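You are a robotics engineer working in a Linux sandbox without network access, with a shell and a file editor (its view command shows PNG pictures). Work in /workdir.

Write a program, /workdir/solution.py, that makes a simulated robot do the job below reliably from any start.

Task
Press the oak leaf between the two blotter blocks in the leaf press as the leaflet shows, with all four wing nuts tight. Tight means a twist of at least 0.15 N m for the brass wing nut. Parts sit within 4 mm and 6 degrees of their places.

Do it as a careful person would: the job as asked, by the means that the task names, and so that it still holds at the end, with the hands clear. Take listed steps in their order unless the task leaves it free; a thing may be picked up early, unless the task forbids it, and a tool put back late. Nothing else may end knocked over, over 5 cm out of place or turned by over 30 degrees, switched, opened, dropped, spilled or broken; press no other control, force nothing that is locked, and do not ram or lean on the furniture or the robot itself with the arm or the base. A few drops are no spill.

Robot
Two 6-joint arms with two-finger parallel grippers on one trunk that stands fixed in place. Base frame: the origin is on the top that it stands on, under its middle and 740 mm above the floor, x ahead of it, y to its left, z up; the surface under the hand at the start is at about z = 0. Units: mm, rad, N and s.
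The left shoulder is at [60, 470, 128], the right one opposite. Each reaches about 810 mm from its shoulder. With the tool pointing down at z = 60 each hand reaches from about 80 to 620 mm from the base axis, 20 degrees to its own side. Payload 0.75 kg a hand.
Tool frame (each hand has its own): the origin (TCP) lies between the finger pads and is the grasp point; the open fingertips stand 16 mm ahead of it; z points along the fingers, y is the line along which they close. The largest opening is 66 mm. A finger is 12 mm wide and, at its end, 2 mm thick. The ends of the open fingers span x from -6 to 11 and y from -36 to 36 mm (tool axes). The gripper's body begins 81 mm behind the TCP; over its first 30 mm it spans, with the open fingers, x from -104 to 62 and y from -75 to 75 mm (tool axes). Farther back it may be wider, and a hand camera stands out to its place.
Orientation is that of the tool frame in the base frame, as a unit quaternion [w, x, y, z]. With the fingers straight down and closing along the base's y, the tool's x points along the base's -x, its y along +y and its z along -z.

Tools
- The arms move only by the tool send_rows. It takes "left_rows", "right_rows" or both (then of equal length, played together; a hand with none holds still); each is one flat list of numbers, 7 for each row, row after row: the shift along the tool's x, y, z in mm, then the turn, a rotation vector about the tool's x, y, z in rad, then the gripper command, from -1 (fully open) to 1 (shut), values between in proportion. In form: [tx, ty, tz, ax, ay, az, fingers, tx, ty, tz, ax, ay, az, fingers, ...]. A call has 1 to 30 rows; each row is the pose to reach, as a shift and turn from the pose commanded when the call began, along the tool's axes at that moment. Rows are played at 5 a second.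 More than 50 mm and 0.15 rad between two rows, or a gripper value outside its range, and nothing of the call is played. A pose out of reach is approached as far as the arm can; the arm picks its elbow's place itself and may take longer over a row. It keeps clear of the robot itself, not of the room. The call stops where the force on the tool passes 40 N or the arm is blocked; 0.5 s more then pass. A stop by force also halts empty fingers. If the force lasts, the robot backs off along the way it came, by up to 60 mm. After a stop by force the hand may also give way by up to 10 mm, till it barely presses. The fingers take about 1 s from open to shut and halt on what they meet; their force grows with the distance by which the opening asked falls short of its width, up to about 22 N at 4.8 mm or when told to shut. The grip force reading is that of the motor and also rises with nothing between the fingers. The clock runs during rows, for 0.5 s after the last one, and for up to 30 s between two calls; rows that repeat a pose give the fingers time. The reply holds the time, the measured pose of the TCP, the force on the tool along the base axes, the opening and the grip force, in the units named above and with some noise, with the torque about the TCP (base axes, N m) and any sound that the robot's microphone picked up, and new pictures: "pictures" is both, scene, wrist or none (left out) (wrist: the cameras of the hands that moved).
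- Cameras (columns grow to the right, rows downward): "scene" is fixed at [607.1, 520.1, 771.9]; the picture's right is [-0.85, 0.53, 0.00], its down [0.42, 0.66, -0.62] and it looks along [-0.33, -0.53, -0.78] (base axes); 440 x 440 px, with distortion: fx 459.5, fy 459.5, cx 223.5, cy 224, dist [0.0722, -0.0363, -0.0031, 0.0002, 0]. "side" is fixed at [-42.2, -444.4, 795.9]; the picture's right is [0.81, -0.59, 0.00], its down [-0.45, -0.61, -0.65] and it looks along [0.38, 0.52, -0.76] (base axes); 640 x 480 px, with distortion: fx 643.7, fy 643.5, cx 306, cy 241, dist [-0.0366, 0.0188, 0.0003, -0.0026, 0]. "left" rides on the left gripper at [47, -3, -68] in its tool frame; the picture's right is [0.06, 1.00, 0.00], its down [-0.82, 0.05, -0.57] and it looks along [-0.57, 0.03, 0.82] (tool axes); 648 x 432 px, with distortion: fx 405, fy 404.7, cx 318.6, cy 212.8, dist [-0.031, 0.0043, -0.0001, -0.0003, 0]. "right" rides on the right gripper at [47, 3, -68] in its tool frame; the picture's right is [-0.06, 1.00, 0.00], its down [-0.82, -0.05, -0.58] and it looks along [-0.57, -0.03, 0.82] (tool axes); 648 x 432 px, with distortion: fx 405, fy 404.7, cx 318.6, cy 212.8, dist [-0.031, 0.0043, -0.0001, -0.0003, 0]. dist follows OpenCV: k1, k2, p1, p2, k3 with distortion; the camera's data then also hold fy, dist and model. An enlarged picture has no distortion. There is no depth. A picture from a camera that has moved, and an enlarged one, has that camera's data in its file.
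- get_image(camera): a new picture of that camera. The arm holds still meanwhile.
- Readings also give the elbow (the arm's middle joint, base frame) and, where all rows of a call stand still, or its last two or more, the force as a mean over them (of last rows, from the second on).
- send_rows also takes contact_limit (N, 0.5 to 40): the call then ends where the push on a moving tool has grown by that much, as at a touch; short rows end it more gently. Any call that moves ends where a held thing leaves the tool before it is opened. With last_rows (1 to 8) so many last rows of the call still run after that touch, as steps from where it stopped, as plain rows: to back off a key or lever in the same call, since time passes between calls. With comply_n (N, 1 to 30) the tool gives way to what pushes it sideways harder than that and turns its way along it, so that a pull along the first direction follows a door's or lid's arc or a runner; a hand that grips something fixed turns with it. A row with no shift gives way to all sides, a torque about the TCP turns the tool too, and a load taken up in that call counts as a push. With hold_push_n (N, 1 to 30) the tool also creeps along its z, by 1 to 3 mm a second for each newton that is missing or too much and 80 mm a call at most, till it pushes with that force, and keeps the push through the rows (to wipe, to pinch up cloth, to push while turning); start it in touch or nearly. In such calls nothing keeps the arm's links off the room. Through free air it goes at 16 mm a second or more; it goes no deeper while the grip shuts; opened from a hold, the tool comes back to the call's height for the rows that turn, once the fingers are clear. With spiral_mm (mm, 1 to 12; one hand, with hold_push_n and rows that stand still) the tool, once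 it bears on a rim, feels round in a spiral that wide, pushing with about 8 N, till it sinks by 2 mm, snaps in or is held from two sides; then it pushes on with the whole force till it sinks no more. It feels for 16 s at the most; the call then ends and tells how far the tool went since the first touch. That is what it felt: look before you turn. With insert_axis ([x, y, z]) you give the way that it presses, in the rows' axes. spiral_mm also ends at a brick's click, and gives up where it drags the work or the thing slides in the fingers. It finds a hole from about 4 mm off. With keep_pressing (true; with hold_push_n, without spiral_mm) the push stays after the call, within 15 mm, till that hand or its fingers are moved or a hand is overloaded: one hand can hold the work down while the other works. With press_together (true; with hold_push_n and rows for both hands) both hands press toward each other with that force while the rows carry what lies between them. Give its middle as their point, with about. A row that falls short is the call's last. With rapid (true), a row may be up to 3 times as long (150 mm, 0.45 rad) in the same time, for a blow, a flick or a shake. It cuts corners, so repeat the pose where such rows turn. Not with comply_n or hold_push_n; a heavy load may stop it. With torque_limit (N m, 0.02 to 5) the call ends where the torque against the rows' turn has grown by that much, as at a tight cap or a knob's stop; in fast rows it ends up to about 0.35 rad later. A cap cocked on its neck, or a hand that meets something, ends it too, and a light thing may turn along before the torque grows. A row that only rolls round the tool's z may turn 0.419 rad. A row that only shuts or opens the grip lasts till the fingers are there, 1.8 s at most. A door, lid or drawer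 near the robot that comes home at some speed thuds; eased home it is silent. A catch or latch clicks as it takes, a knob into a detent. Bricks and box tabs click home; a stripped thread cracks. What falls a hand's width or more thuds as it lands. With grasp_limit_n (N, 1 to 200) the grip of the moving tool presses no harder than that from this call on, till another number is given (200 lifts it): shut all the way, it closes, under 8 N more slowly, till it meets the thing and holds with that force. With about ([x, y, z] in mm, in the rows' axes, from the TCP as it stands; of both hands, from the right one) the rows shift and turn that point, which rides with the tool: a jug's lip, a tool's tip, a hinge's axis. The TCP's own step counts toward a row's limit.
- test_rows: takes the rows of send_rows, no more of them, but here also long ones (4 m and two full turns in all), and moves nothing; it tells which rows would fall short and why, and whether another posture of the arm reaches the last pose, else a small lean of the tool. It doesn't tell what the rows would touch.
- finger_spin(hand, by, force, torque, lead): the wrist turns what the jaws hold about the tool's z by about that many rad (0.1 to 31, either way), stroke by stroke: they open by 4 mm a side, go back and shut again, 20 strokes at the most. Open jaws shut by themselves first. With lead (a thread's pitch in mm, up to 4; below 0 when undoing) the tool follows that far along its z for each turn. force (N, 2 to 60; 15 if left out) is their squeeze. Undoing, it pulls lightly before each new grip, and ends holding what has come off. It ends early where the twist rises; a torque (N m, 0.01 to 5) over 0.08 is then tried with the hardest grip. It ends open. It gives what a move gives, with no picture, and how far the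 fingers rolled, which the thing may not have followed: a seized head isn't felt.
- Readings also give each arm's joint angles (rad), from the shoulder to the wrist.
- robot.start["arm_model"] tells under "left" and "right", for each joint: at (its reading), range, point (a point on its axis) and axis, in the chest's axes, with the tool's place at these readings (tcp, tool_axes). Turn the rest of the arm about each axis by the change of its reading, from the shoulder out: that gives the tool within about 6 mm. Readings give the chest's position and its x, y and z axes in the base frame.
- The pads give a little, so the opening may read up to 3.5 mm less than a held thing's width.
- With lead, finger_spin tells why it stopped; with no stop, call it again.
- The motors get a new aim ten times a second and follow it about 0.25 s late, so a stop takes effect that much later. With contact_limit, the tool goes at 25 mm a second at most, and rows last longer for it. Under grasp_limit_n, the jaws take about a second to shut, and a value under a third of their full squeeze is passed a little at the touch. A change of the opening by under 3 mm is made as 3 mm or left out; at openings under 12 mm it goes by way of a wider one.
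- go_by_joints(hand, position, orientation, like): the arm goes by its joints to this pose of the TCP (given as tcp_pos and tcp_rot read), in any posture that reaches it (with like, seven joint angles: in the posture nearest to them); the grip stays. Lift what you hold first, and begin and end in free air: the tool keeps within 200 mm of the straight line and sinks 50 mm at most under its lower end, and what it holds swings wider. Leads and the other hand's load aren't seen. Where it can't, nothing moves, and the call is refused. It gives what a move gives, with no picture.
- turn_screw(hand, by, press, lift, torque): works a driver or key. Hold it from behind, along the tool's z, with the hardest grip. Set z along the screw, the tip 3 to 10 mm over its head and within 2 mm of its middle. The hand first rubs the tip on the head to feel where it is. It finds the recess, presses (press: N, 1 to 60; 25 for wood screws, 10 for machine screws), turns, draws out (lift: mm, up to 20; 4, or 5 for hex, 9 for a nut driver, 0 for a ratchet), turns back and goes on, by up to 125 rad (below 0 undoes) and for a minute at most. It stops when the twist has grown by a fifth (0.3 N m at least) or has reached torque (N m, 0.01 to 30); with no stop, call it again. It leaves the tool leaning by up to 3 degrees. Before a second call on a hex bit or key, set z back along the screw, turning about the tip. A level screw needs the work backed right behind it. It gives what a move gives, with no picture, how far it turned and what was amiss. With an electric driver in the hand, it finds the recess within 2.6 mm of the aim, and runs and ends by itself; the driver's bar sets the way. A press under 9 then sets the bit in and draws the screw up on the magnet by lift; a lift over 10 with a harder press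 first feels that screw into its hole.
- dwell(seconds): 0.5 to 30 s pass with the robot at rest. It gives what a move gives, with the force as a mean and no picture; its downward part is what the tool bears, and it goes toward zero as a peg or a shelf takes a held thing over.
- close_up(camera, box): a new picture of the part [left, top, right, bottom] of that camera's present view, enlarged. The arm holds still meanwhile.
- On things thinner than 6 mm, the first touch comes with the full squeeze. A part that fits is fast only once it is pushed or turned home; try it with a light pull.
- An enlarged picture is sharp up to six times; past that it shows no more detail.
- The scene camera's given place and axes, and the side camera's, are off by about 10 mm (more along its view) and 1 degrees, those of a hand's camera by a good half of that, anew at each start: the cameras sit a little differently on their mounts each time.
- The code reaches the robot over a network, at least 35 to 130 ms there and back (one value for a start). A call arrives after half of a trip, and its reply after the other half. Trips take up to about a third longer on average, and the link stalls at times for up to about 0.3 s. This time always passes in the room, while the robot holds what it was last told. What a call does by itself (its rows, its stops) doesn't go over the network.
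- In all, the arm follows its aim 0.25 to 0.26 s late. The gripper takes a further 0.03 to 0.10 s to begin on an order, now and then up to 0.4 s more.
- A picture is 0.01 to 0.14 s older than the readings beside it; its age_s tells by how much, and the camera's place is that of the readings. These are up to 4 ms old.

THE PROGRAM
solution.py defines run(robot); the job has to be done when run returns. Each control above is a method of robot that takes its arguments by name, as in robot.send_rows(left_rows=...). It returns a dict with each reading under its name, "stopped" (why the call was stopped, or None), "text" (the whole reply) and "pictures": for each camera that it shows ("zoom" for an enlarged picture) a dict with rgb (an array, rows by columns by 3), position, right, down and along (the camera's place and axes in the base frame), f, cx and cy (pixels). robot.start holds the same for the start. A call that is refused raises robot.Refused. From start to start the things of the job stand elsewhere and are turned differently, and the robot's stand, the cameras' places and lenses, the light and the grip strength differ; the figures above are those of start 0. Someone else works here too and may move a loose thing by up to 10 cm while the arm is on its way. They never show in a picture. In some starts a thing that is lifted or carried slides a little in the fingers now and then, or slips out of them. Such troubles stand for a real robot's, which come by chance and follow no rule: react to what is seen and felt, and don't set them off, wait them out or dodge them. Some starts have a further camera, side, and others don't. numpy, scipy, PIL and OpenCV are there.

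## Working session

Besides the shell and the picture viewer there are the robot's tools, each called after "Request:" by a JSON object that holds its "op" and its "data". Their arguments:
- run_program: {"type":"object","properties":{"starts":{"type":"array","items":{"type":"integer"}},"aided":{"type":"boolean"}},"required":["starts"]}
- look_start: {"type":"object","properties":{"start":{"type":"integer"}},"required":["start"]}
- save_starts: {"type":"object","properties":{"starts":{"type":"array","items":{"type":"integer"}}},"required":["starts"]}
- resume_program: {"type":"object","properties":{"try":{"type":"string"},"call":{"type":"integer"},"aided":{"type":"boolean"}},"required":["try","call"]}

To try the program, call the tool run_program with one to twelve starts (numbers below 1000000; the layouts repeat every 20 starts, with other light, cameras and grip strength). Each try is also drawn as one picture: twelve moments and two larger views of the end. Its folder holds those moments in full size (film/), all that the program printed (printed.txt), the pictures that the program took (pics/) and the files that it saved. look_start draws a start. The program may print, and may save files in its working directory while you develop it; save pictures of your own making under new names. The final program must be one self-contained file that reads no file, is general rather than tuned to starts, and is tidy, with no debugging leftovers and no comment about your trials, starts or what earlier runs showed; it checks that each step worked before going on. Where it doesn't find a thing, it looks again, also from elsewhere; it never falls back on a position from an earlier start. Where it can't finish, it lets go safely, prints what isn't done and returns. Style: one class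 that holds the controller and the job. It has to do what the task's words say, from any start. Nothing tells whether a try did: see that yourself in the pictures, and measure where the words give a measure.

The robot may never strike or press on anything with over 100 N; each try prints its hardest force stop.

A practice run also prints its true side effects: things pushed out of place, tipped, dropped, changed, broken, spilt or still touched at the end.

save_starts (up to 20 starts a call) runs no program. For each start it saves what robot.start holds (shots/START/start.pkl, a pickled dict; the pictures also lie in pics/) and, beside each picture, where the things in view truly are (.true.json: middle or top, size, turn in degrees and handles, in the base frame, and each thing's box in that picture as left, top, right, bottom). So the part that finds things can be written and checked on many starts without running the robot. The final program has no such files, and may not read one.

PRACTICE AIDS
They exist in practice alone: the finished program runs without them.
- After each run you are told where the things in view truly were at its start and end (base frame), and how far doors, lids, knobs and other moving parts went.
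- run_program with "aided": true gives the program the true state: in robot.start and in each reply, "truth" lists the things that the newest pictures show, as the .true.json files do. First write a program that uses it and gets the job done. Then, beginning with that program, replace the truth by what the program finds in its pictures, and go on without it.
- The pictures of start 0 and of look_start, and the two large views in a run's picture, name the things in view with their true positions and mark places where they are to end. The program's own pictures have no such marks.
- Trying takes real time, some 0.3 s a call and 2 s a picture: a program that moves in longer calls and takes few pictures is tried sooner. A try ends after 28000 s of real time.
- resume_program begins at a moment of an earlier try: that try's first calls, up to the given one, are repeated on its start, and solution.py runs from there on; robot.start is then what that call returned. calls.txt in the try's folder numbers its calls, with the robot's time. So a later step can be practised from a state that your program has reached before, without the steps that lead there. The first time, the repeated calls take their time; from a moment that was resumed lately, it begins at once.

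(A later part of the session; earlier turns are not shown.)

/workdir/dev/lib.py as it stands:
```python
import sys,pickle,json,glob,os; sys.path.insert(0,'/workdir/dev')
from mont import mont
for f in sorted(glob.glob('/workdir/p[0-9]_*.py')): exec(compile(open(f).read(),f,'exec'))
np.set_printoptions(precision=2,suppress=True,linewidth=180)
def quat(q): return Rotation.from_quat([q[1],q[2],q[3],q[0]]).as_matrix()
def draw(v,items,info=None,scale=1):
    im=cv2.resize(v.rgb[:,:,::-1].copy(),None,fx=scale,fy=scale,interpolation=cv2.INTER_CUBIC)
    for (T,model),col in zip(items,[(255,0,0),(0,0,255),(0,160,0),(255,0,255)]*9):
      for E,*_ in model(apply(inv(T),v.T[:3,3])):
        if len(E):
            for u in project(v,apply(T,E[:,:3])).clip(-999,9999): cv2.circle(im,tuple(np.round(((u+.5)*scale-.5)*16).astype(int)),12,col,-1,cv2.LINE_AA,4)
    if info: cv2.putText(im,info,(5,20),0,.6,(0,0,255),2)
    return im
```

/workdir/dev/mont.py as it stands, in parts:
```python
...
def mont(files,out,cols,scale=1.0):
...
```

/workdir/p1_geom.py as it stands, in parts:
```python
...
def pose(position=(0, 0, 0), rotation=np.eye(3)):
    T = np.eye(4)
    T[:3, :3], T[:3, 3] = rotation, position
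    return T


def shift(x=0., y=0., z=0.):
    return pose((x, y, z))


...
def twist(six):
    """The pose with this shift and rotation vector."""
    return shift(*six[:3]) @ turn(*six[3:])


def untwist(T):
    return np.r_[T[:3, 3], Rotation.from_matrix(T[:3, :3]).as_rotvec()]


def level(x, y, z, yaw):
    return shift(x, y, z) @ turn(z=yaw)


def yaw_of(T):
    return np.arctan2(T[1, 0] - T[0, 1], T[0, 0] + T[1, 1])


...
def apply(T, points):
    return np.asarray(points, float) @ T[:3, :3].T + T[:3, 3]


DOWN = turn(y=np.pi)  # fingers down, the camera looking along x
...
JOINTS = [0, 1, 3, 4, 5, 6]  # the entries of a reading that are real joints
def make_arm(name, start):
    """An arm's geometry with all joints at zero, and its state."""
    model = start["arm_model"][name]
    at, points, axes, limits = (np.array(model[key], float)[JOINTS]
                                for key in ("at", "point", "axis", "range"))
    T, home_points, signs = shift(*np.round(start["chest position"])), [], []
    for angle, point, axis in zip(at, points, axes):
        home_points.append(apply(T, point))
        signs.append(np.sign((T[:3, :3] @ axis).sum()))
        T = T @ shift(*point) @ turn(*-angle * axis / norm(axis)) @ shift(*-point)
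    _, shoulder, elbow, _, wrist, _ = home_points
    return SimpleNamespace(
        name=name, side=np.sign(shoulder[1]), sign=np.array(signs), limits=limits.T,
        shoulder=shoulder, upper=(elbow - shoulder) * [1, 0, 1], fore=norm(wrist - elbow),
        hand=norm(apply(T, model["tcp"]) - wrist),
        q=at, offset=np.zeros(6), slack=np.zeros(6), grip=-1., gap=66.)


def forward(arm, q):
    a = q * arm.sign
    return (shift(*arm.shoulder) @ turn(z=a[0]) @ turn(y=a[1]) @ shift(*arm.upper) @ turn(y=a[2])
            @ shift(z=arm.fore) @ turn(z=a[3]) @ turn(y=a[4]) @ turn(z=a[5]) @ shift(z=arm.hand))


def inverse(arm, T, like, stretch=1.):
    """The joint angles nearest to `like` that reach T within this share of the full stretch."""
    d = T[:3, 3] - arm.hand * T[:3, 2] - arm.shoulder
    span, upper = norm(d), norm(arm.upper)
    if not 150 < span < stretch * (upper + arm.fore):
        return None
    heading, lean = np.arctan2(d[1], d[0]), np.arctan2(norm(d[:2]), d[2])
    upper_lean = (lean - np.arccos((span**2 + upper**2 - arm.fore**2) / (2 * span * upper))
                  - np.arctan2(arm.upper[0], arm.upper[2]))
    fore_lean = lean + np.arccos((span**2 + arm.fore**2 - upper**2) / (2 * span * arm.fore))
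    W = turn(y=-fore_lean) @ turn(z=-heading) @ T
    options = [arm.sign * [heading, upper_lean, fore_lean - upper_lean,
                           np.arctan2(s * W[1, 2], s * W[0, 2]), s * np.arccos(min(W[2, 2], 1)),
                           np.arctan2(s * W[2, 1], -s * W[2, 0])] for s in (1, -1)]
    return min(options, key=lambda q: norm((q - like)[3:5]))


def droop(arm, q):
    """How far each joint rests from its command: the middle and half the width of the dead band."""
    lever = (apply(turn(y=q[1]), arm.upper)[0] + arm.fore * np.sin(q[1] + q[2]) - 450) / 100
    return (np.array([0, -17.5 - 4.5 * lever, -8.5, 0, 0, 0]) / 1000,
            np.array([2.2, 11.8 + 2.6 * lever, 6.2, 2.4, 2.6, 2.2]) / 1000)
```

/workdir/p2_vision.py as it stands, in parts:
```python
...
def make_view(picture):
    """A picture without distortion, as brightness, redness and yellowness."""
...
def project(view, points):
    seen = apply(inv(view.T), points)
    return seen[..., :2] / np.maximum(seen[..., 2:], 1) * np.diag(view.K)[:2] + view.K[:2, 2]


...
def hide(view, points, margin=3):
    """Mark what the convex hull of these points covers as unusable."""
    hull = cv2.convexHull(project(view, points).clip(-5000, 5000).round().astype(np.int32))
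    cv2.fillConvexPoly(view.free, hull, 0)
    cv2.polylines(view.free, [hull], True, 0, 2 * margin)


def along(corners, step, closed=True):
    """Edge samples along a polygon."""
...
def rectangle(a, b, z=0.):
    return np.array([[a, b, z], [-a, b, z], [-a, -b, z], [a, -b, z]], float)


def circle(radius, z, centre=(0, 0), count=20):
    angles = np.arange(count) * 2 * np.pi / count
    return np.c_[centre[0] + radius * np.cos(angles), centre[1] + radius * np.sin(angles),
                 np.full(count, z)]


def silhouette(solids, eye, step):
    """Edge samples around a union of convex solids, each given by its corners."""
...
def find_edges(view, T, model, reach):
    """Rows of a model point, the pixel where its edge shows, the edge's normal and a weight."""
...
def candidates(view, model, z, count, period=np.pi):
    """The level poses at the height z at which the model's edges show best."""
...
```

View /workdir/dev/m1.png

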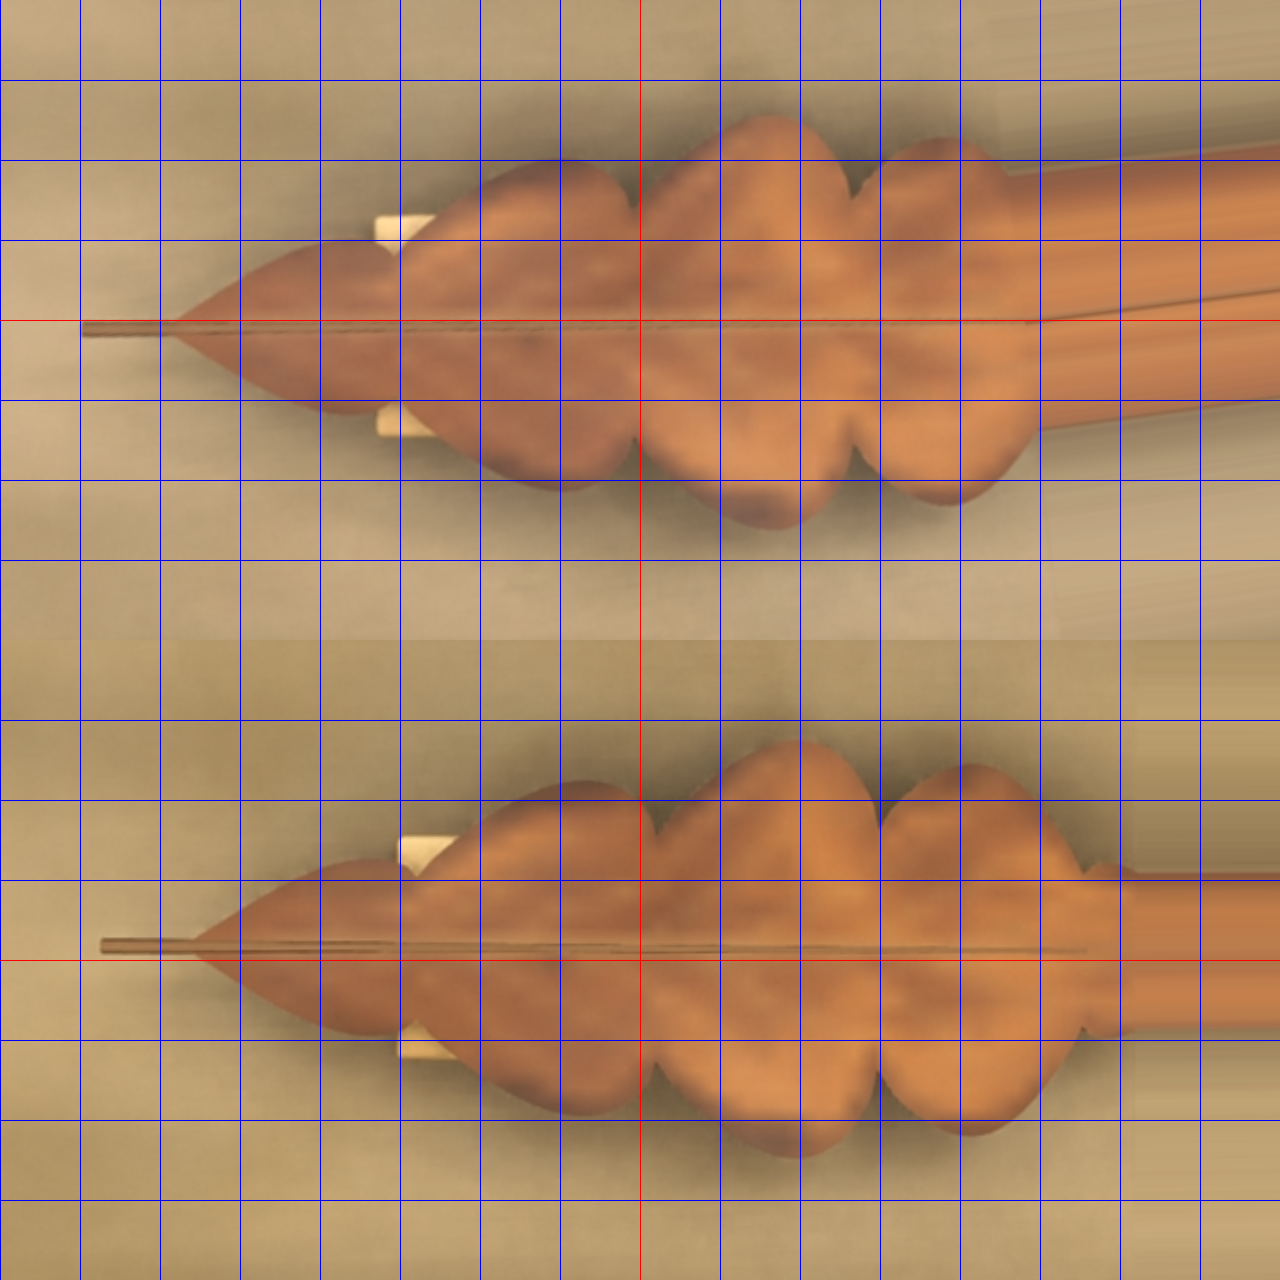

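```bash
cd /workdir && cat > p3_models.py <<'E'

# ---------------------------------------------------------------------------------- parts
# A flat part's frame lies in the middle of its top face, x along its length. A nut's frame lies
# in the middle of its boss's top face, x along its wings and z the way they point.

STUDS = rectangle(89.3, 39.2)
STUD_HEIGHT, STUD_RADIUS, HOLE_RADIUS = 41.5, 3.05, 4.
PLATE_THICKNESS, BLOTTER_THICKNESS, BASE_THICKNESS = 14., 9., 21.
BOSS_RADIUS, BOSS_HEIGHT, WING_HALF = 7., 10., 1.8
WING = np.array([(6.8, -6.6), (12.3, -3.8), (17.4, 2), (18, 3.8), (18, 7.2), (17, 9.6), (14.8, 11),
                 (10.8, 11), (9.6, 9.8), (5.6, 0)])
KNOB = np.array([(7, 17.5), (12, 19.5), (14.6, 22), (15.3, 24.5), (14.3, 28), (11, 31), (5, 33)])
LEAF = np.array([(-55.7, 1), (-46, 6.8), (-40, 9.6), (-34, 11), (-30, 10.3), (-28, 9), (-20, 15.5),
                 (-12.5, 19.8), (-7, 21), (-2, 19.5), (1, 16.5), (2, 14.3), (10, 21.8), (15, 25),
                 (19.5, 26.1), (24, 24.5), (28, 20), (29.8, 15.2), (35, 21), (41.5, 23.2), (47, 21),
                 (52, 15.5), (55.4, 9.5), (58, 11), (62, 9.7), (66, 5), (67.5, 0)])


def slab_edges(half_length, half_width, thickness, eye):
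    """A slab's top edges that face away from the eye, those that face it, and its visible feet."""
    far, near = [np.zeros((0, 6))], [np.zeros((0, 6))]
    corners = rectangle(half_length, half_width)
    for a, b in zip(corners, np.roll(corners, -1, 0)):
        (far if np.cross(b - a, eye - a)[2] > 0 else near).append(along([a, b], 4, False)[1:-1])
    near = np.vstack(near)
    return np.vstack(far), near, near - [0, 0, thickness, 0, 0, 0]


def stud_edges(eye, lowest):
    sides = []
    for stud in STUDS:
        aside = np.cross([0, 0, 1], eye - stud)
        aside *= STUD_RADIUS / norm(aside)
        low, high = stud + [0, 0, lowest], stud + [0, 0, STUD_HEIGHT - 2]
        sides += [along([low + aside, high + aside], 3, False),
                  along([high - aside, low - aside], 3, False)]
    return np.vstack(sides)


def base_model(eye):
    far, _, _ = slab_edges(105, 55, BASE_THICKNESS, eye)
    return [(along(rectangle(76.2, 30.3), 4), "line", (1, 0, 0), .06),
            (far, "step", (0, 1, 0), .03), (stud_edges(eye, 6), "step", (.2, -1, -1), .08)]


def blotter_model(eye):
    far, near, feet = slab_edges(74, 28, BLOTTER_THICKNESS, eye)
    return [(far, "step", (1, -.5, -.5), .15), (near, "step", (1, 0, 0), .08),
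            (feet, "step", (.3, -1, -1), .15)]


def leaf_model(eye):
    outline = np.vstack([LEAF * [1, -1], LEAF[-2::-1]])
    return [(along(np.c_[outline, np.full(len(outline), -1)], 3), "step", (0, 1, .3), .08)]


def plate_model(eye):
    far, near, _ = slab_edges(105, 55, PLATE_THICKNESS, eye)
    holes = np.vstack([along(circle(HOLE_RADIUS, 0, stud), 1.6) for stud in STUDS])
    return [(far, "any", (.5, 1, 1), .05), (near, "step", (1, 0, 0), .15),
            (holes, "step", (-1, 0, 0), .25), (knob_edges(eye), "any", (.5, 1, 1), .15)]


def knob_edges(eye):
    return silhouette([np.vstack([circle(*ring) for ring in KNOB])], eye, 3)


def nut_solids():
    boss = np.vstack([circle(BOSS_RADIUS, 0), circle(BOSS_RADIUS, -BOSS_HEIGHT)])
    wing = np.vstack([np.insert(WING, 1, y, axis=1) for y in (WING_HALF, -WING_HALF)])
    return [boss, wing, wing * [-1, 1, 1]]


def nut_model(eye):
    return [(silhouette(nut_solids(), eye, 1.2), "any", (.6, 1, 1), .15)]


def finger_model(gap):
    """The outline of the fingers' ends, in the tool frame, as the hand's own camera sees it."""
    corners = np.array([[16.8, 16.5, -19], [9.6, 1.65, 16], [9.6, 0, 16], [-.4, 0, 16],
                        [-13.1, 3.5, -19]]) + [0, gap / 2, 0]
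    samples = np.vstack([along(corners, 1.2, False), along(corners[::-1] * [1, -1, 1], 1.2, False)])
    return lambda eye: [(samples, "step", (-1, 0, 0), .15)]
E
cat > dev/t3.py <<'E'
exec(open('/workdir/dev/lib.py').read())
import time
V=pickle.load(open('dev/views005.pkl','rb'))
def maskf(v,gap=66):
    for s in (1,-1):
        P=np.array([[9.6,0,16],[-.4,0,16],[9.6,1.7,16],[-.4,1.7,16],[23,29,-50],[-24,29,-50],[-24,6,-50],[23,6,-50]])+[0,gap/2,0]
        hide(v,apply(v.tool,P*[1,s,1]),5)
for v in V.values(): maskf(v)
ims=[]
for st,names,model,G in ((11,['plate_top','plate_o1','plate_o2'],plate_model,level(221,-247,33,np.radians(-93))),(11,['leaf_top','leaf_o1','leaf_o2'],leaf_model,level(312,229,23,np.radians(-93))),
    (11,['leaf_top','leaf_o1','leaf_o2'],blotter_model,level(222,228,30,np.radians(-93))),(11,['nut_top_z0','nut_o1_z0','nut_o2_z0'],nut_model,level(328,-212,19,np.radians(-93)))):
    vs=[V[st,n] for n in names]; t=time.time()
    r=fit(vs,model,G,[5,5,3,.02,.02,.1],(40,20,10,6,4,3) if model is nut_model else (16,10,6,4,3,3)); print(untwist(inv(G)@r.T)*[1,1,1,57.3,57.3,57.3],r.share,time.time()-t)
    for v in vs:
        v.rgb=(v.rgb*(.5+.5*v.free[...,None])).astype(np.uint8); ims.append(draw(v,[(r.T,model)]))
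mont(ims,'dev/m1.png',3,.8)
E
cat dev/mont.py; python3 dev/t3.py
```

```text
import sys,cv2,numpy as np
def mont(files,out,cols,scale=1.0):
    ims=[cv2.imread(f) if isinstance(f,str) else f for f in files]
    ims=[i for i in ims if i is not None]
    ims=[cv2.resize(i,None,fx=scale,fy=scale,interpolation=cv2.INTER_AREA if scale<1 else cv2.INTER_CUBIC) for i in ims]
    h=max(i.shape[0] for i in ims);w=max(i.shape[1] for i in ims)
    rows=(len(ims)+cols-1)//cols
    M=np.zeros((rows*h,cols*w,3),np.uint8)
    for k,i in enumerate(ims):
        M[k//cols*h:k//cols*h+i.shape[0],k%cols*w:k%cols*w+i.shape[1]]=i
    cv2.imwrite(out,M)
if __name__=='__main__':
    mont(sys.argv[4:],sys.argv[1],int(sys.argv[2]),float(sys.argv[3]))
[ 2.3  -4.13 -1.76  0.24  0.36 -0.3 ] 0.8190129087520556 0.14505624771118164
[-2.58 -0.83 -1.31  1.48 -0.43  0.5 ] 0.6282741506449268 0.054030656814575195
[-1.86 -1.14 -1.93 -1.01 -0.15  0.56] 0.5568574597266899 0.09055614471435547
[ 1.78 -0.94 -3.36 -0.29  0.48 -0.13] 0.25883037179668406 0.10376715660095215
```

View /workdir/dev/m1.png

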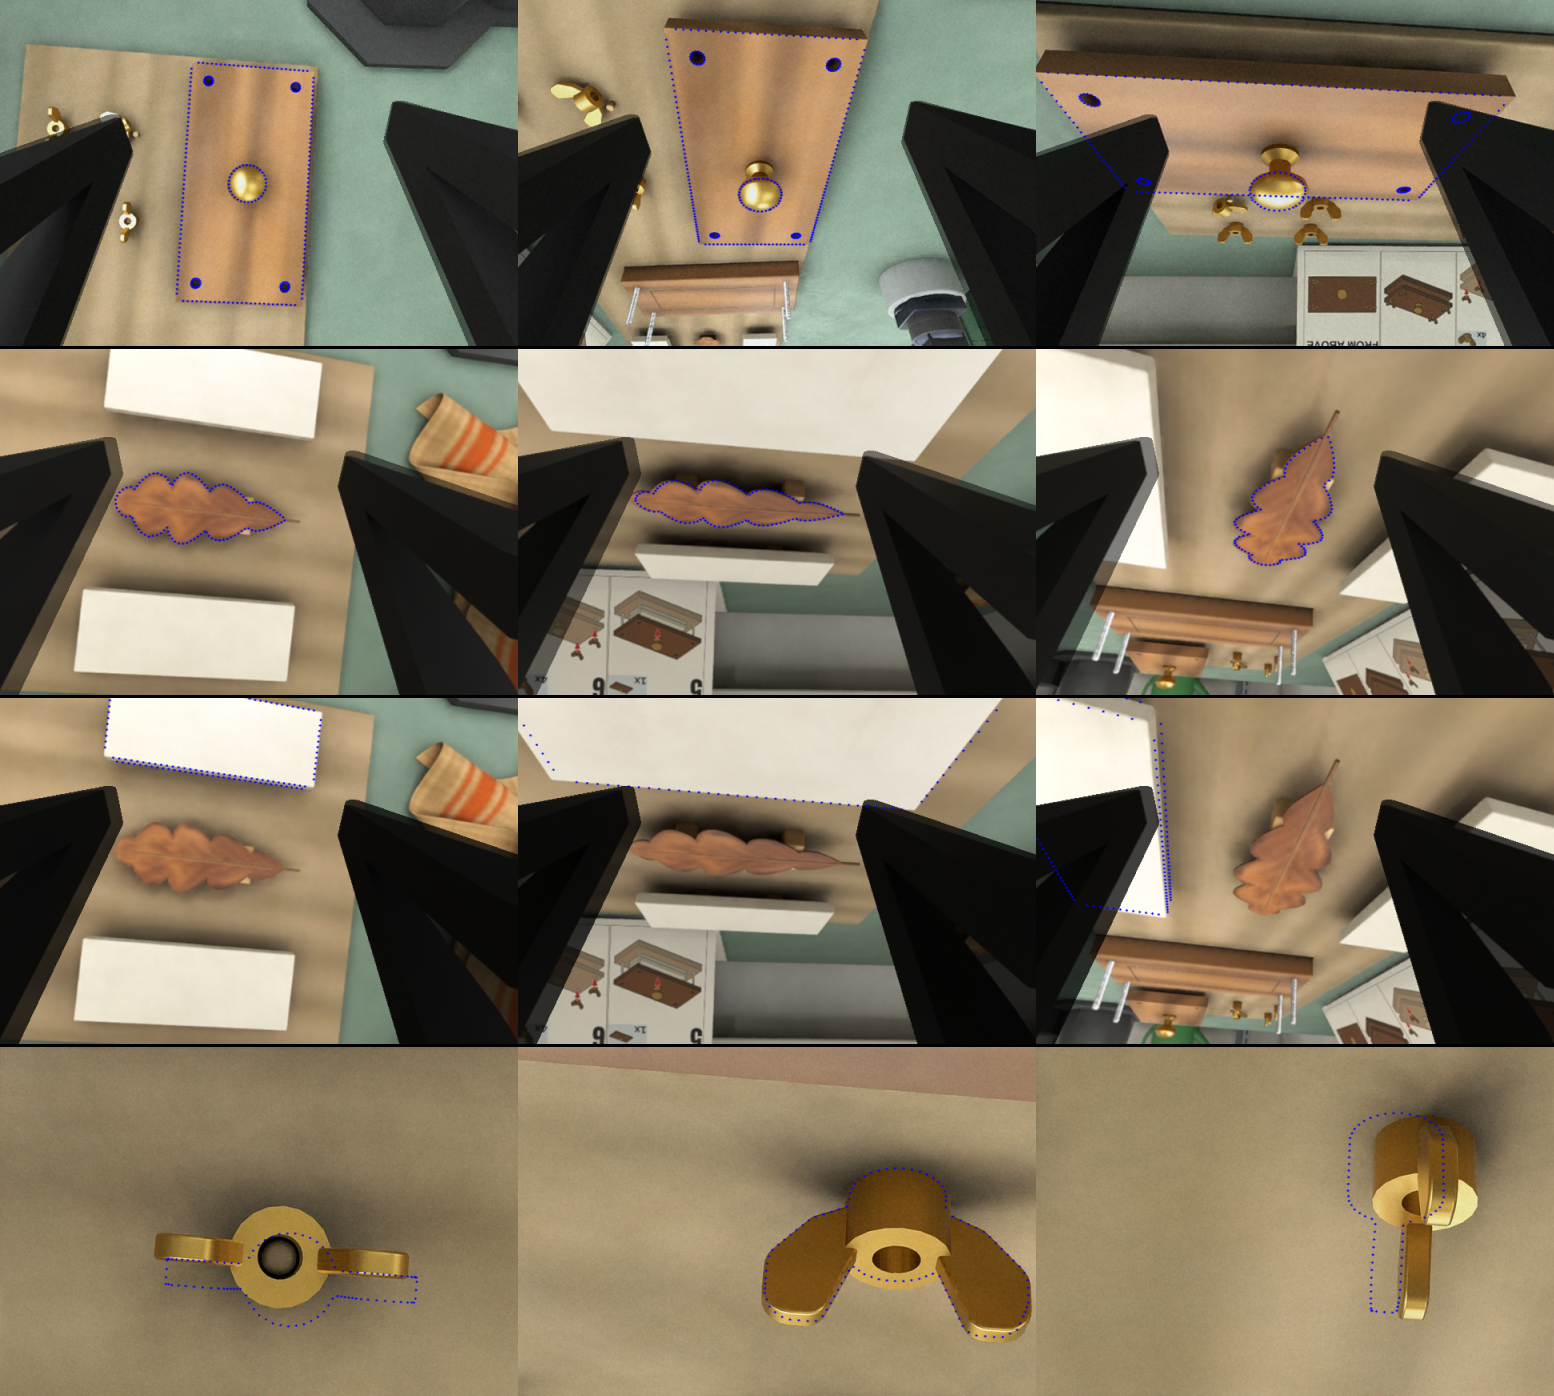

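```bash
cd /workdir && cat > dev/t4.py <<'E'
exec(open('/workdir/dev/lib.py').read())
V=pickle.load(open('dev/views005.pkl','rb'))
def maskf(v,gap=66):
    for s in (1,-1):
        P=np.array([[9.6,0,16],[-.4,0,16],[9.6,1.7,16],[-.4,1.7,16],[23,29,-50],[-24,29,-50],[-24,6,-50],[23,6,-50]])+[0,gap/2,0]
        hide(v,apply(v.tool,P*[1,s,1]),12)
for v in V.values(): maskf(v)
def dims(items,model,get,put,reach=5,prior=1.):
    # items: [(view,T)], per-view translation free
    p0=get(); p=p0.copy(); Ts=[T for v,T in items]
    for it in range(4):
        put(p); R=[find_edges(v,T,model,reach) for (v,_),T in zip(items,Ts)]; R=[r[r[:,7]>.5] for r in R]
        def res(x):
            put(x[:len(p)]); out=[(x[:len(p)]-p0)/prior]
            for k,((v,T0),T,r) in enumerate(zip(items,Ts,R)):
                d=x[len(p)+6*k:][:6]; T=T@twist(d); E=np.vstack([g[0] for g in model(apply(inv(T),v.T[:3,3]))])
                u=project(v,apply(T,E[:,:3])); t=project(v,apply(T,E[:,:3]+.1*E[:,3:]))-u; t/=norm(t,axis=1)[:,None]
                j=np.argmin(norm(r[:,None,3:5]-u[None],axis=2),1); e=r[:,3:5]-u[j]
                out+=[e[:,0]*t[j,1]-e[:,1]*t[j,0],untwist(inv(T0)@T)/[.4,.4,.4,.003,.003,.005]]
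            return np.concatenate(out)
        x=least_squares(res,np.r_[p,np.zeros(6*len(items))],loss='cauchy',f_scale=1,diff_step=None,x_scale=np.r_[np.ones(len(p)),[1,1,1,.01,.01,.01]*len(items)],max_nfev=8).x
        p=x[:len(p)]; Ts=[T@twist(x[len(p)+6*k:][:6]) for k,T in enumerate(Ts)]; print(p)
    put(p); return Ts
G=level(328,-212,19,np.radians(-93))@shift(3.5,-4,-1.5)
vs=[V[11,n] for n in ['nut_top_z0','nut_o1_z0','nut_o2_z0']]
r=fit(vs,nut_model,G,[5,5,3,.02,.02,.1],(30,20,10,6,4,3)); print(untwist(inv(G)@r.T),r.share)
def get(): return np.r_[BOSS_RADIUS,BOSS_HEIGHT,WING_HALF,WING.ravel()]
def put(p): globals().update(BOSS_RADIUS=p[0],BOSS_HEIGHT=p[1],WING_HALF=p[2],WING=p[3:].reshape(-1,2))
Ts=dims([(v,r.T) for v in vs],nut_model,get,put,8,.3); print([untwist(inv(r.T)@T) for T in Ts])
ims=[draw(v,[(T,nut_model)]) for v,T in zip(vs,Ts)]
items=[]
for st,G in((11,level(221,-247,33,np.radians(-93))@shift(2.3,-4,-2)),(6,None)):
    vs=[V[st,n] for n in ['plate_top','plate_o1','plate_o2']]
    if G is None: G=candidates(vs[0],plate_model,32,1)[0]; print(G[:3,3],yaw_of(G))
    r=fit(vs,plate_model,G,[5,5,3,.02,.02,.1]); print(r.T[:3,3],r.share)
    items+=[(v,r.T) for v in vs]
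    for n in ['plate_top','plate_o1','plate_o2']: items.append((V[st,n+'_z0'],r.T))
def pm(eye):
    far, near, feet = slab_edges(PA, PB, PLATE_THICKNESS, eye)
    holes = np.vstack([along(circle(HOLE_RADIUS, 0, stud), 1.6) for stud in STUDS])
    return [(far, "any", (.5, 1, 1), .05), (near, "step", (1, 0, 0), .15),(feet,'any',(.5,1,1),.1),(holes, "step", (-1, 0, 0), .25), (knob_edges(eye), "any", (.5, 1, 1), .15)]
PA,PB=105,55; PLATE_THICKNESS=12
def get(): return np.r_[PLATE_THICKNESS,HOLE_RADIUS,STUDS[0,:2],KNOB.ravel()]
def put(p): globals().update(PLATE_THICKNESS=p[0],HOLE_RADIUS=p[1],STUDS=rectangle(*p[2:4]),KNOB=p[4:].reshape(-1,2))
KNOB=KNOB+[0,1.5]
Ts=dims(items,pm,get,put,10,1)
ims+=[draw(items[k][0],[(Ts[k],pm)]) for k in (1,2,3,4,5,11)]
mont(ims,'dev/m1.png',3,.8)
E
time python3 dev/t4.py
```

```text
[-1.28 -0.54  1.02 -0.01 -0.   -0.01] 0.4313261659966651
[ 7.6   9.69  1.74  6.92 -6.98 12.15 -4.32 17.46  1.85 17.92  3.72 17.93  7.38 17.07  9.64 14.77 10.87 10.94 10.82  9.58  9.58  5.64 -0.02]
[ 7.54  9.99  1.83  6.96 -7.11 12.21 -4.49 17.54  1.8  17.93  3.72 17.96  7.39 17.    9.74 14.74 10.58 10.98 10.6   9.66  9.47  5.68 -0.03]
[ 7.54  9.99  1.83  6.96 -7.11 12.21 -4.49 17.54  1.8  17.93  3.72 17.96  7.39 17.    9.74 14.74 10.58 10.98 10.6   9.66  9.47  5.68 -0.03]
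[ 7.54  9.99  1.83  6.96 -7.11 12.21 -4.49 17.54  1.8  17.93  3.72 17.96  7.39 17.    9.74 14.74 10.58 10.98 10.6   9.66  9.47  5.68 -0.03]
[array([ 1.33,  0.21, -0.02,  0.01,  0.  , -0.  ]), array([-0.08,  0.11,  0.41,  0.  ,  0.  , -0.  ]), array([ 0.78, -0.43, -1.26,  0.01,  0.  ,  0.  ])]
[ 216.76 -249.07   31.23] 0.8221091749266928
[ 234. -252.   32.] 1.5707963267948966
[ 233.6  -253.5    33.86] 0.7007316888007226
[13.93  3.73 89.02 39.09  7.   19.   12.05 21.01 15.11 23.37 15.77 26.14 13.61 29.16 10.68 32.16  5.   34.5 ]
[13.93  3.73 89.02 39.09  7.   19.   12.05 21.01 15.12 23.37 15.77 26.14 13.61 29.16 10.71 32.16  5.   34.5 ]
[13.94  3.73 89.03 39.09  7.   19.   12.05 21.01 15.52 23.37 15.77 26.14 13.6  29.1  10.71 32.1   5.   34.5 ]
[13.99  3.73 89.   39.07  7.   19.   12.03 21.04 15.2  23.32 15.77 26.   13.38 28.92 10.68 32.07  5.   34.5 ]
real	1m27.179s
user	1m27.086s
sys	0m2.448s
```

View /workdir/dev/m1.png

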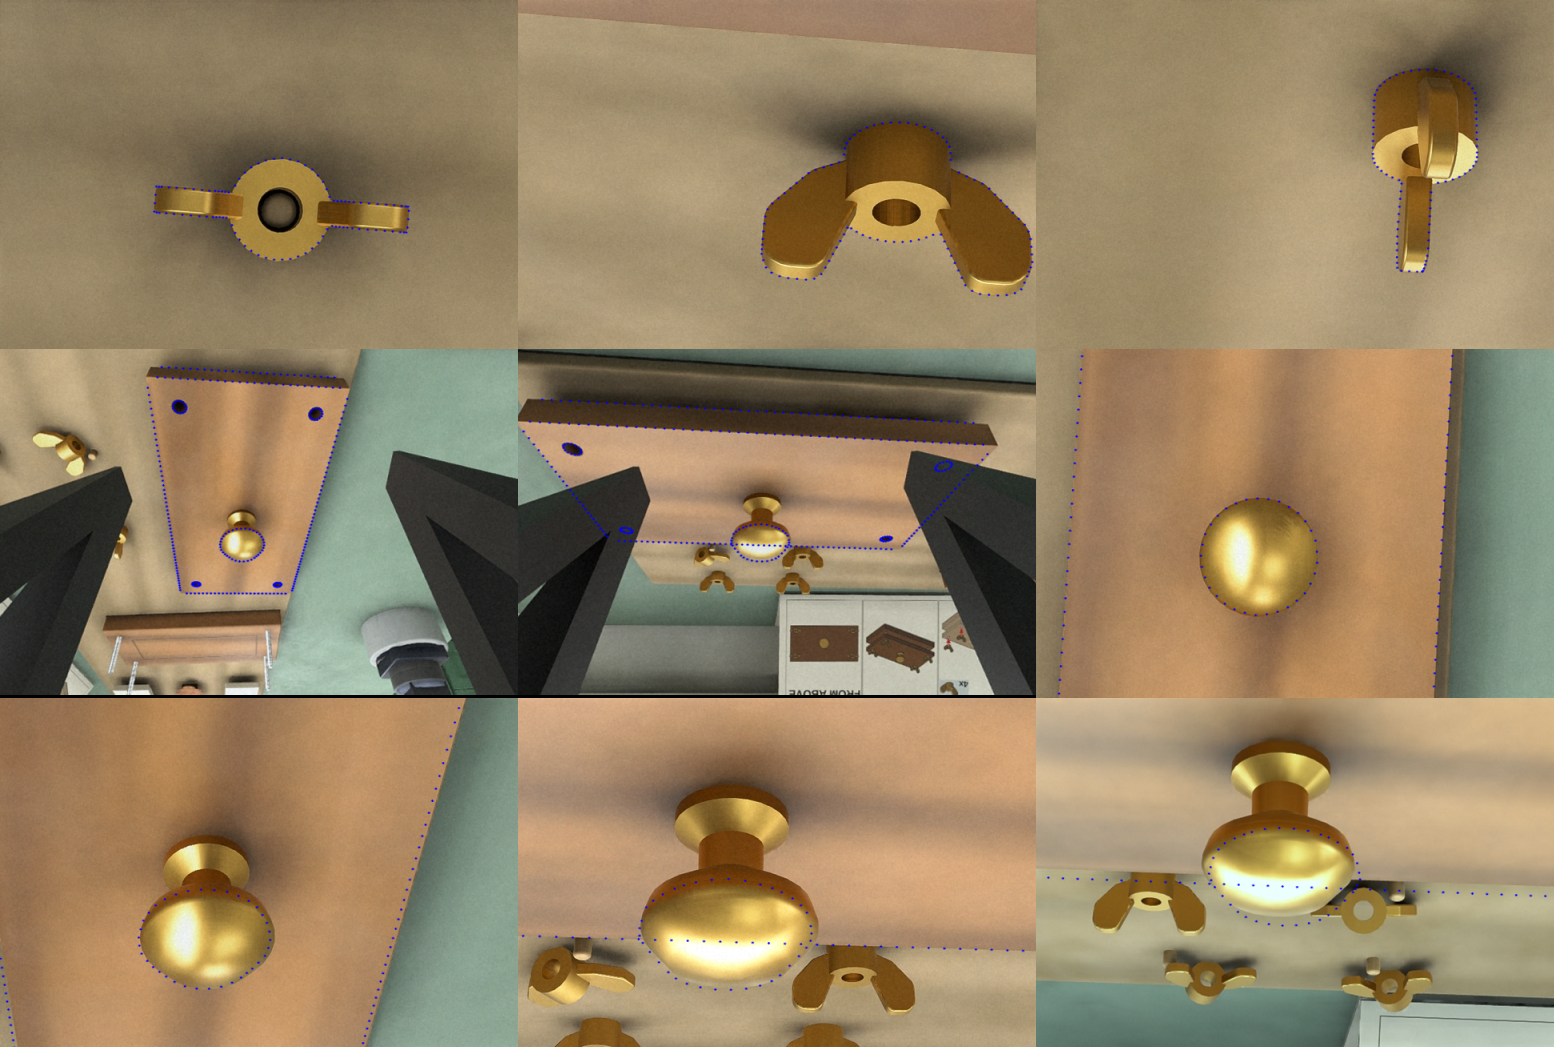

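```bash
cd /workdir && python3 - <<'E'
s=open('p3_models.py').read()
s=s.replace("rectangle(89.3, 39.2)","rectangle(89, 39)").replace("41.5, 3.05, 4.","41.5, 3., 3.75").replace("7., 10., 1.8","7.25, 10., 1.8")
i=s.index("WING = "); j=s.index("LEAF = ")
s=s[:i]+'''WING = np.array([(6.9, -7), (12.2, -4.4), (17.5, 1.8), (17.9, 3.7), (17.9, 7.4), (17, 9.7),
                 (14.7, 10.8), (11, 10.8), (9.6, 9.6), (5.7, 0)])
KNOB_HEIGHT = 23.
KNOB = np.array([(15.6 * np.cos(a), KNOB_HEIGHT + 10.3 * np.sin(a)) for a in np.linspace(-1.2, 1.2, 7)])
'''+s[j:]
open('p3_models.py','w').write(s)
s=open('p1_geom.py').read()
s=s.replace('''def inverse(arm, T, like, stretch=1.):
    """The joint angles nearest to `like` that reach T within this share of the full stretch."""
    d = T[:3, 3] - arm.hand * T[:3, 2] - arm.shoulder
    span, upper = norm(d), norm(arm.upper)
    if not 150 < span < stretch * (upper + arm.fore):
        return None
''','''def stretch(arm, T):
    """The distance from the shoulder to the wrist with the tool at T."""
    return norm(T[:3, 3] - arm.hand * T[:3, 2] - arm.shoulder)


def inverse(arm, T, like):
    """The joint angles that reach T, or come closest to it, with the wrist posture of `like`."""
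    d, upper = T[:3, 3] - arm.hand * T[:3, 2] - arm.shoulder, norm(arm.upper)
    span = np.clip(norm(d), 50, upper + arm.fore - 1e-3)
''')
s=s.replace("q=at, offset=np.zeros(6), slack=np.zeros(6), grip=-1., gap=66.)","q=at, offset=np.zeros(6), slack=np.zeros(6), fingers=-1., gap=66.)")
open('p1_geom.py','w').write(s)
E
cat > p5_control.py <<'E'


class LeafPress:
    """The controller of both arms and the job."""

    def __init__(self, robot):
        self.robot = robot
        self.arms = self.left, self.right = [make_arm(name, robot.start) for name in ("left", "right")]
        for arm in self.arms:
            arm.mount = arm.camera = (inv(forward(arm, arm.q))
                                      @ make_view(robot.start["pictures"][arm.name]).T)

    # ------------------------------------------------------------------------- controller

    def tool(self, arm):
        """The true pose of the tool."""
        return forward(arm, arm.q + arm.offset)

    def read(self, reply, arm, command=None):
        """Take in a reply, and keep track of where in its dead band each joint stands."""
        w, *xyz = reply[arm.name + "_tcp_rot"]
        T = pose(reply[arm.name + "_tcp_pos"], Rotation.from_quat([*xyz, w]).as_matrix())
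        arm.q = inverse(arm, T, np.array(reply[arm.name + "_joint angles"])[JOINTS])
        arm.gap = reply[arm.name + "_finger_gap"]
        if command is not None:
            middle, band = droop(arm, arm.q)
            arm.slack = np.clip(command - arm.q - middle, -band, band)
        return reply

    def play(self, arm, path, **options):
        """Lead the joints through these angles, with commands that make up for their friction."""
        commands = [arm.q + droop(arm, arm.q)[0] + arm.slack]
        held, slack = arm.q.copy(), arm.slack
        for q in path:
            middle, band = droop(arm, q)
            moving = abs(q - held) > 2e-4
            slack = np.where(moving, np.sign(q - held) * band, slack)
            held[moving] = q[moving]
            step = untwist(inv(forward(arm, commands[-1])) @ forward(arm, q + middle + slack))
            count = int(max(norm(step[:3]) / 46, norm(step[3:]) / .14)) + 1
            commands += list(np.linspace(commands[-1], q + middle + slack, count + 1)[1:])
        for first in range(0, len(commands) - 1, 30):
            origin, *part = commands[first:first + 31]
            rows = [[*untwist(inv(forward(arm, origin)) @ forward(arm, q)), arm.fingers] for q in part]
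            reply = self.robot.send_rows(**{arm.name + "_rows": np.ravel(rows).tolist()}, **options)
            self.read(reply, arm, part[-1])
            if reply["stopped"]:
                break
        return reply

    def route(self, arm, goals, speed=1.):
        """Joint angles, one set for each row, along straight lines through these true poses."""
        path, q = [], arm.q + arm.offset
        for goal in goals:
            end, origin = inverse(arm, goal, q), forward(arm, q)[:3, 3]
            rows = max(norm(goal[:3, 3] - origin) / 28, abs(end - q).max() / .1) / speed
            for share in (1 - np.cos(np.linspace(0, np.pi, int(rows) + 3)[1:])) / 2:
                between = q + share * (end - q)
                T = pose(origin + share * (goal[:3, 3] - origin), forward(arm, between)[:3, :3])
                path.append(inverse(arm, T, between) - arm.offset)
            q = end
        return path
E
cat > dev/build.py <<'E'
import sys,glob
s=''.join(open(f).read() for f in sorted(glob.glob('/workdir/p[0-9]_*.py')))
for t in sys.argv[1:]: s+='\n\n'+open(t).read()
open('/workdir/solution.py','w').write(s); compile(s,'solution.py','exec'); print(len(s.splitlines()),'lines')
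E
cat > dev/tail_ctl.py <<'E'
import pickle,os
np.set_printoptions(precision=1,suppress=True,linewidth=180)
def run(robot):
    J=LeafPress(robot); rng=np.random.default_rng(1); log=[]
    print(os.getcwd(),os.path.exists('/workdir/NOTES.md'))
    arm=J.left; J.play(arm,J.route(arm,[shift(300,350,230)@DOWN]))
    arm=J.right
    for k in range(14):
        r=[380,450,500,540,560,570,420][k%7]; h=rng.uniform(.9,1.25)
        T=level(60+r*np.cos(h),-470+r*np.sin(h),110,h+rng.uniform(-2,2))@DOWN
        for name,goal in (('far',T),('down',shift(z=-15)@T)):
            out=[]
            for it in range(5):
                q0,s0=arm.q.copy(),arm.slack.copy(); qt=inverse(arm,goal,arm.q)
                rep=J.play(arm,J.route(arm,[goal]) if it==0 else [qt])
                log.append((k,name,it,q0,s0,qt,arm.q.copy(),rep['text'],rep['time']))
                out.append(norm(J.tool(arm)[:3,3]-goal[:3,3]))
            print(r,name,np.array(out),rep['stopped'])
    pickle.dump(log,open('log.pkl','wb'))
E
python3 dev/build.py dev/tail_ctl.py
```

```text
488 lines
```

Request:
{"op": "run_program", "data": {"starts": [6,11]}}

```text
start 6: the program ran to its end; ended at 175 s after 143 calls; force stops 0; side effects: none; picture: runs/007_start6/film.png
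truly, at the start (base frame, mm): leaf press base middle [245.0, -1.0, 40.0], turned 31.0 degrees; blotter block middle [210.0, 220.0, 26.0], turned -90.0 degrees; blotter block middle [390.0, 220.0, 26.0], turned -90.0 degrees; orange oak leaf middle [300.0, 225.0, 22.0], turned -90.0 degrees; press top plate middle [230.0, -255.0, 43.0], turned -90.0 degrees; brass wing nut middle [345.0, -225.0, 15.0], turned 95.0 degrees; brass wing nut middle [416.0, -207.0, 16.0], turned -70.0 degrees; brass wing nut middle [335.0, -295.0, 20.0], turned -90.0 degrees; brass wing nut middle [414.0, -280.0, 16.0], turned -104.0 degrees; press parts board middle [305.0, -15.0, 11.0], turned -90.0 degrees; leaf press leaflet middle [564.0, -5.0, 133.0], turned -91.0 degrees
truly, at the end (base frame, mm): leaf press base middle [245.0, -1.0, 40.0], turned 31.0 degrees; blotter block middle [210.0, 220.0, 26.0], turned -90.0 degrees; blotter block middle [390.0, 220.0, 26.0], turned -90.0 degrees; orange oak leaf middle [300.0, 225.0, 22.0], turned -90.0 degrees; press top plate middle [230.0, -255.0, 43.0], turned -90.0 degrees; brass wing nut middle [345.0, -225.0, 15.0], turned 95.0 degrees; brass wing nut middle [416.0, -207.0, 16.0], turned -70.0 degrees; brass wing nut middle [335.0, -295.0, 20.0], turned -90.0 degrees; brass wing nut middle [414.0, -280.0, 16.0], turned -104.0 degrees; press parts board middle [305.0, -15.0, 11.0], turned -90.0 degrees; striped runner middle [341.0, 479.0, 15.0], its own corners [[341.0, 455.0, 1.0], [194.0, 528.0, 25.0], [211.0, 397.0, 1.0], [498.0, 447.0, 1.0]], 25% lying open; leaf press leaflet middle [564.0, -5.0, 133.0], turned -91.0 degrees
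/workdir/runs/007_start6 True
380 far [1.4 0.8 1.2 1.  1. ] None
380 down [1.8 0.8 1.2 1.2 0.7] None
450 far [1.2 0.7 0.8 2.5 2.4] None
450 down [2.1 1.  0.5 0.5 0.4] None
500 far [1.7 1.4 0.6 0.4 1. ] None
500 down [1.6 3.5 2.6 1.1 2. ] None
540 far [2.4 3.  0.7 2.7 2.1] None
540 down [2.9 2.4 0.3 0.4 0.8] None
560 far [2.2 0.6 3.4 0.4 2.2] None
560 down [3.  3.5 2.3 3.3 3.1] None
570 far [2.4 0.6 0.7 4.1 4.8] None
570 down [6.5 4.  1.  1.8 3.7] None
420 far [1.2 0.5 0.6 0.6 0.7] None
420 down [1.  0.7 2.2 2.7 1. ] None
380 far [1.  0.4 2.  2.1 1. ] None
380 down [2.3 1.4 2.  1.8 1.4] None
450 far [0.9 0.3 0.8 1.9 1.9] None
450 down [1.5 1.1 1.8 0.4 1. ] None
500 far [1.7 3.3 1.1 1.3 2.3] None
500 down [1.1 0.8 0.9 1.4 1.3] None
540 far [0.5 0.7 0.6 0.9 1.4] None
540 down [2.4 1.6 2.6 0.9 1. ] None
560 far [1.2 1.1 1.  0.8 5. ] None
560 down [1.  1.5 0.2 0.2 3.7] None
570 far [1.7 3.  2.3 1.4 1. ] None
570 down [1.1 1.2 0.6 1.  0.5] None
420 far [2.9 1.2 1.  1.5 1.1] None
420 down [1.  1.1 1.1 1.1 0.3] None

start 11: the program ran to its end; ended at 164 s after 143 calls; force stops 0; side effects: none; picture: runs/007_start11/film.png
truly, at the start (base frame, mm): leaf press base middle [277.0, -8.0, 40.0], turned -179.0 degrees; blotter block middle [222.0, 228.0, 26.0], turned -93.0 degrees; blotter block middle [402.0, 220.0, 26.0], turned -93.0 degrees; orange oak leaf middle [312.0, 229.0, 22.0], turned -93.0 degrees; press top plate middle [221.0, -247.0, 43.0], turned -93.0 degrees; brass wing nut middle [328.0, -212.0, 20.0], turned -93.0 degrees; brass wing nut middle [398.0, -215.0, 20.0], turned -93.0 degrees; brass wing nut middle [340.0, -297.0, 16.0], turned 118.0 degrees; brass wing nut middle [394.0, -295.0, 20.0], turned -93.0 degrees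; press parts board middle [306.0, -11.0, 11.0], turned -93.0 degrees; leaf press leaflet middle [575.0, -15.0, 133.0], turned -90.0 degrees
truly, at the end (base frame, mm): leaf press base middle [277.0, -8.0, 40.0], turned -179.0 degrees; blotter block middle [222.0, 228.0, 26.0], turned -93.0 degrees; blotter block middle [402.0, 220.0, 26.0], turned -93.0 degrees; orange oak leaf middle [312.0, 229.0, 22.0], turned -93.0 degrees; press top plate middle [221.0, -247.0, 43.0], turned -93.0 degrees; brass wing nut middle [328.0, -212.0, 20.0], turned -93.0 degrees; brass wing nut middle [398.0, -215.0, 20.0], turned -93.0 degrees; brass wing nut middle [340.0, -297.0, 16.0], turned 118.0 degrees; brass wing nut middle [394.0, -295.0, 20.0], turned -93.0 degrees; press parts board middle [306.0, -11.0, 11.0], turned -93.0 degrees; striped runner middle [341.0, 479.0, 15.0], its own corners [[341.0, 455.0, 1.0], [194.0, 528.0, 25.0], [211.0, 397.0, 1.0], [498.0, 447.0, 1.0]], 25% lying open; leaf press leaflet middle [575.0, -15.0, 133.0], turned -90.0 degrees
/workdir/runs/007_start11 True
380 far [2.2 3.  1.7 1.8 0.5] None
380 down [1.6 1.3 2.1 0.4 0.6] None
450 far [0.6 1.3 1.4 0.9 1. ] None
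450 down [0.7 1.1 0.9 1.9 2. ] None
500 far [1.4 0.8 0.8 1.1 1.7] None
500 down [1.3 1.4 1.  0.8 1.3] None
540 far [2.1 2.5 0.6 1.4 0.3] None
540 down [0.5 2.4 0.8 1.3 1.9] None
560 far [2.2 0.6 1.4 1.7 1.7] None
560 down [3.  3.1 2.7 0.8 2.4] None
570 far [1.  1.  3.4 4.9 0.5] None
570 down [1.7 0.5 0.6 3.  2.3] None
420 far [2.6 1.4 1.8 0.4 1. ] None
420 down [0.9 1.6 0.9 2.  1.6] None
380 far [1.5 1.1 1.3 1.9 2. ] None
380 down [1.2 1.8 1.3 0.8 0.9] None
450 far [1.6 1.4 0.7 1.7 1.1] None
450 down [1.1 0.4 0.4 0.8 0.7] None
500 far [1.1 0.9 0.7 1.2 0.9] None
500 down [0.6 1.1 1.3 1.6 0.9] None
540 far [1.4 0.9 0.3 0.3 1.8] None
540 down [2.4 3.3 1.3 1.1 1.4] None
560 far [1.8 1.4 1.3 3.8 2.1] None
560 down [1.8 6.4 1.6 2.2 2.4] None
570 far [1.4 0.9 1.5 9.7 7.7] None
570 down [6.3 0.4 3.9 1.8 1.9] None
420 far [1.8 1.7 2.1 1.9 0.4] None
420 down [0.8 0.5 1.8 1.6 0.6] None
```

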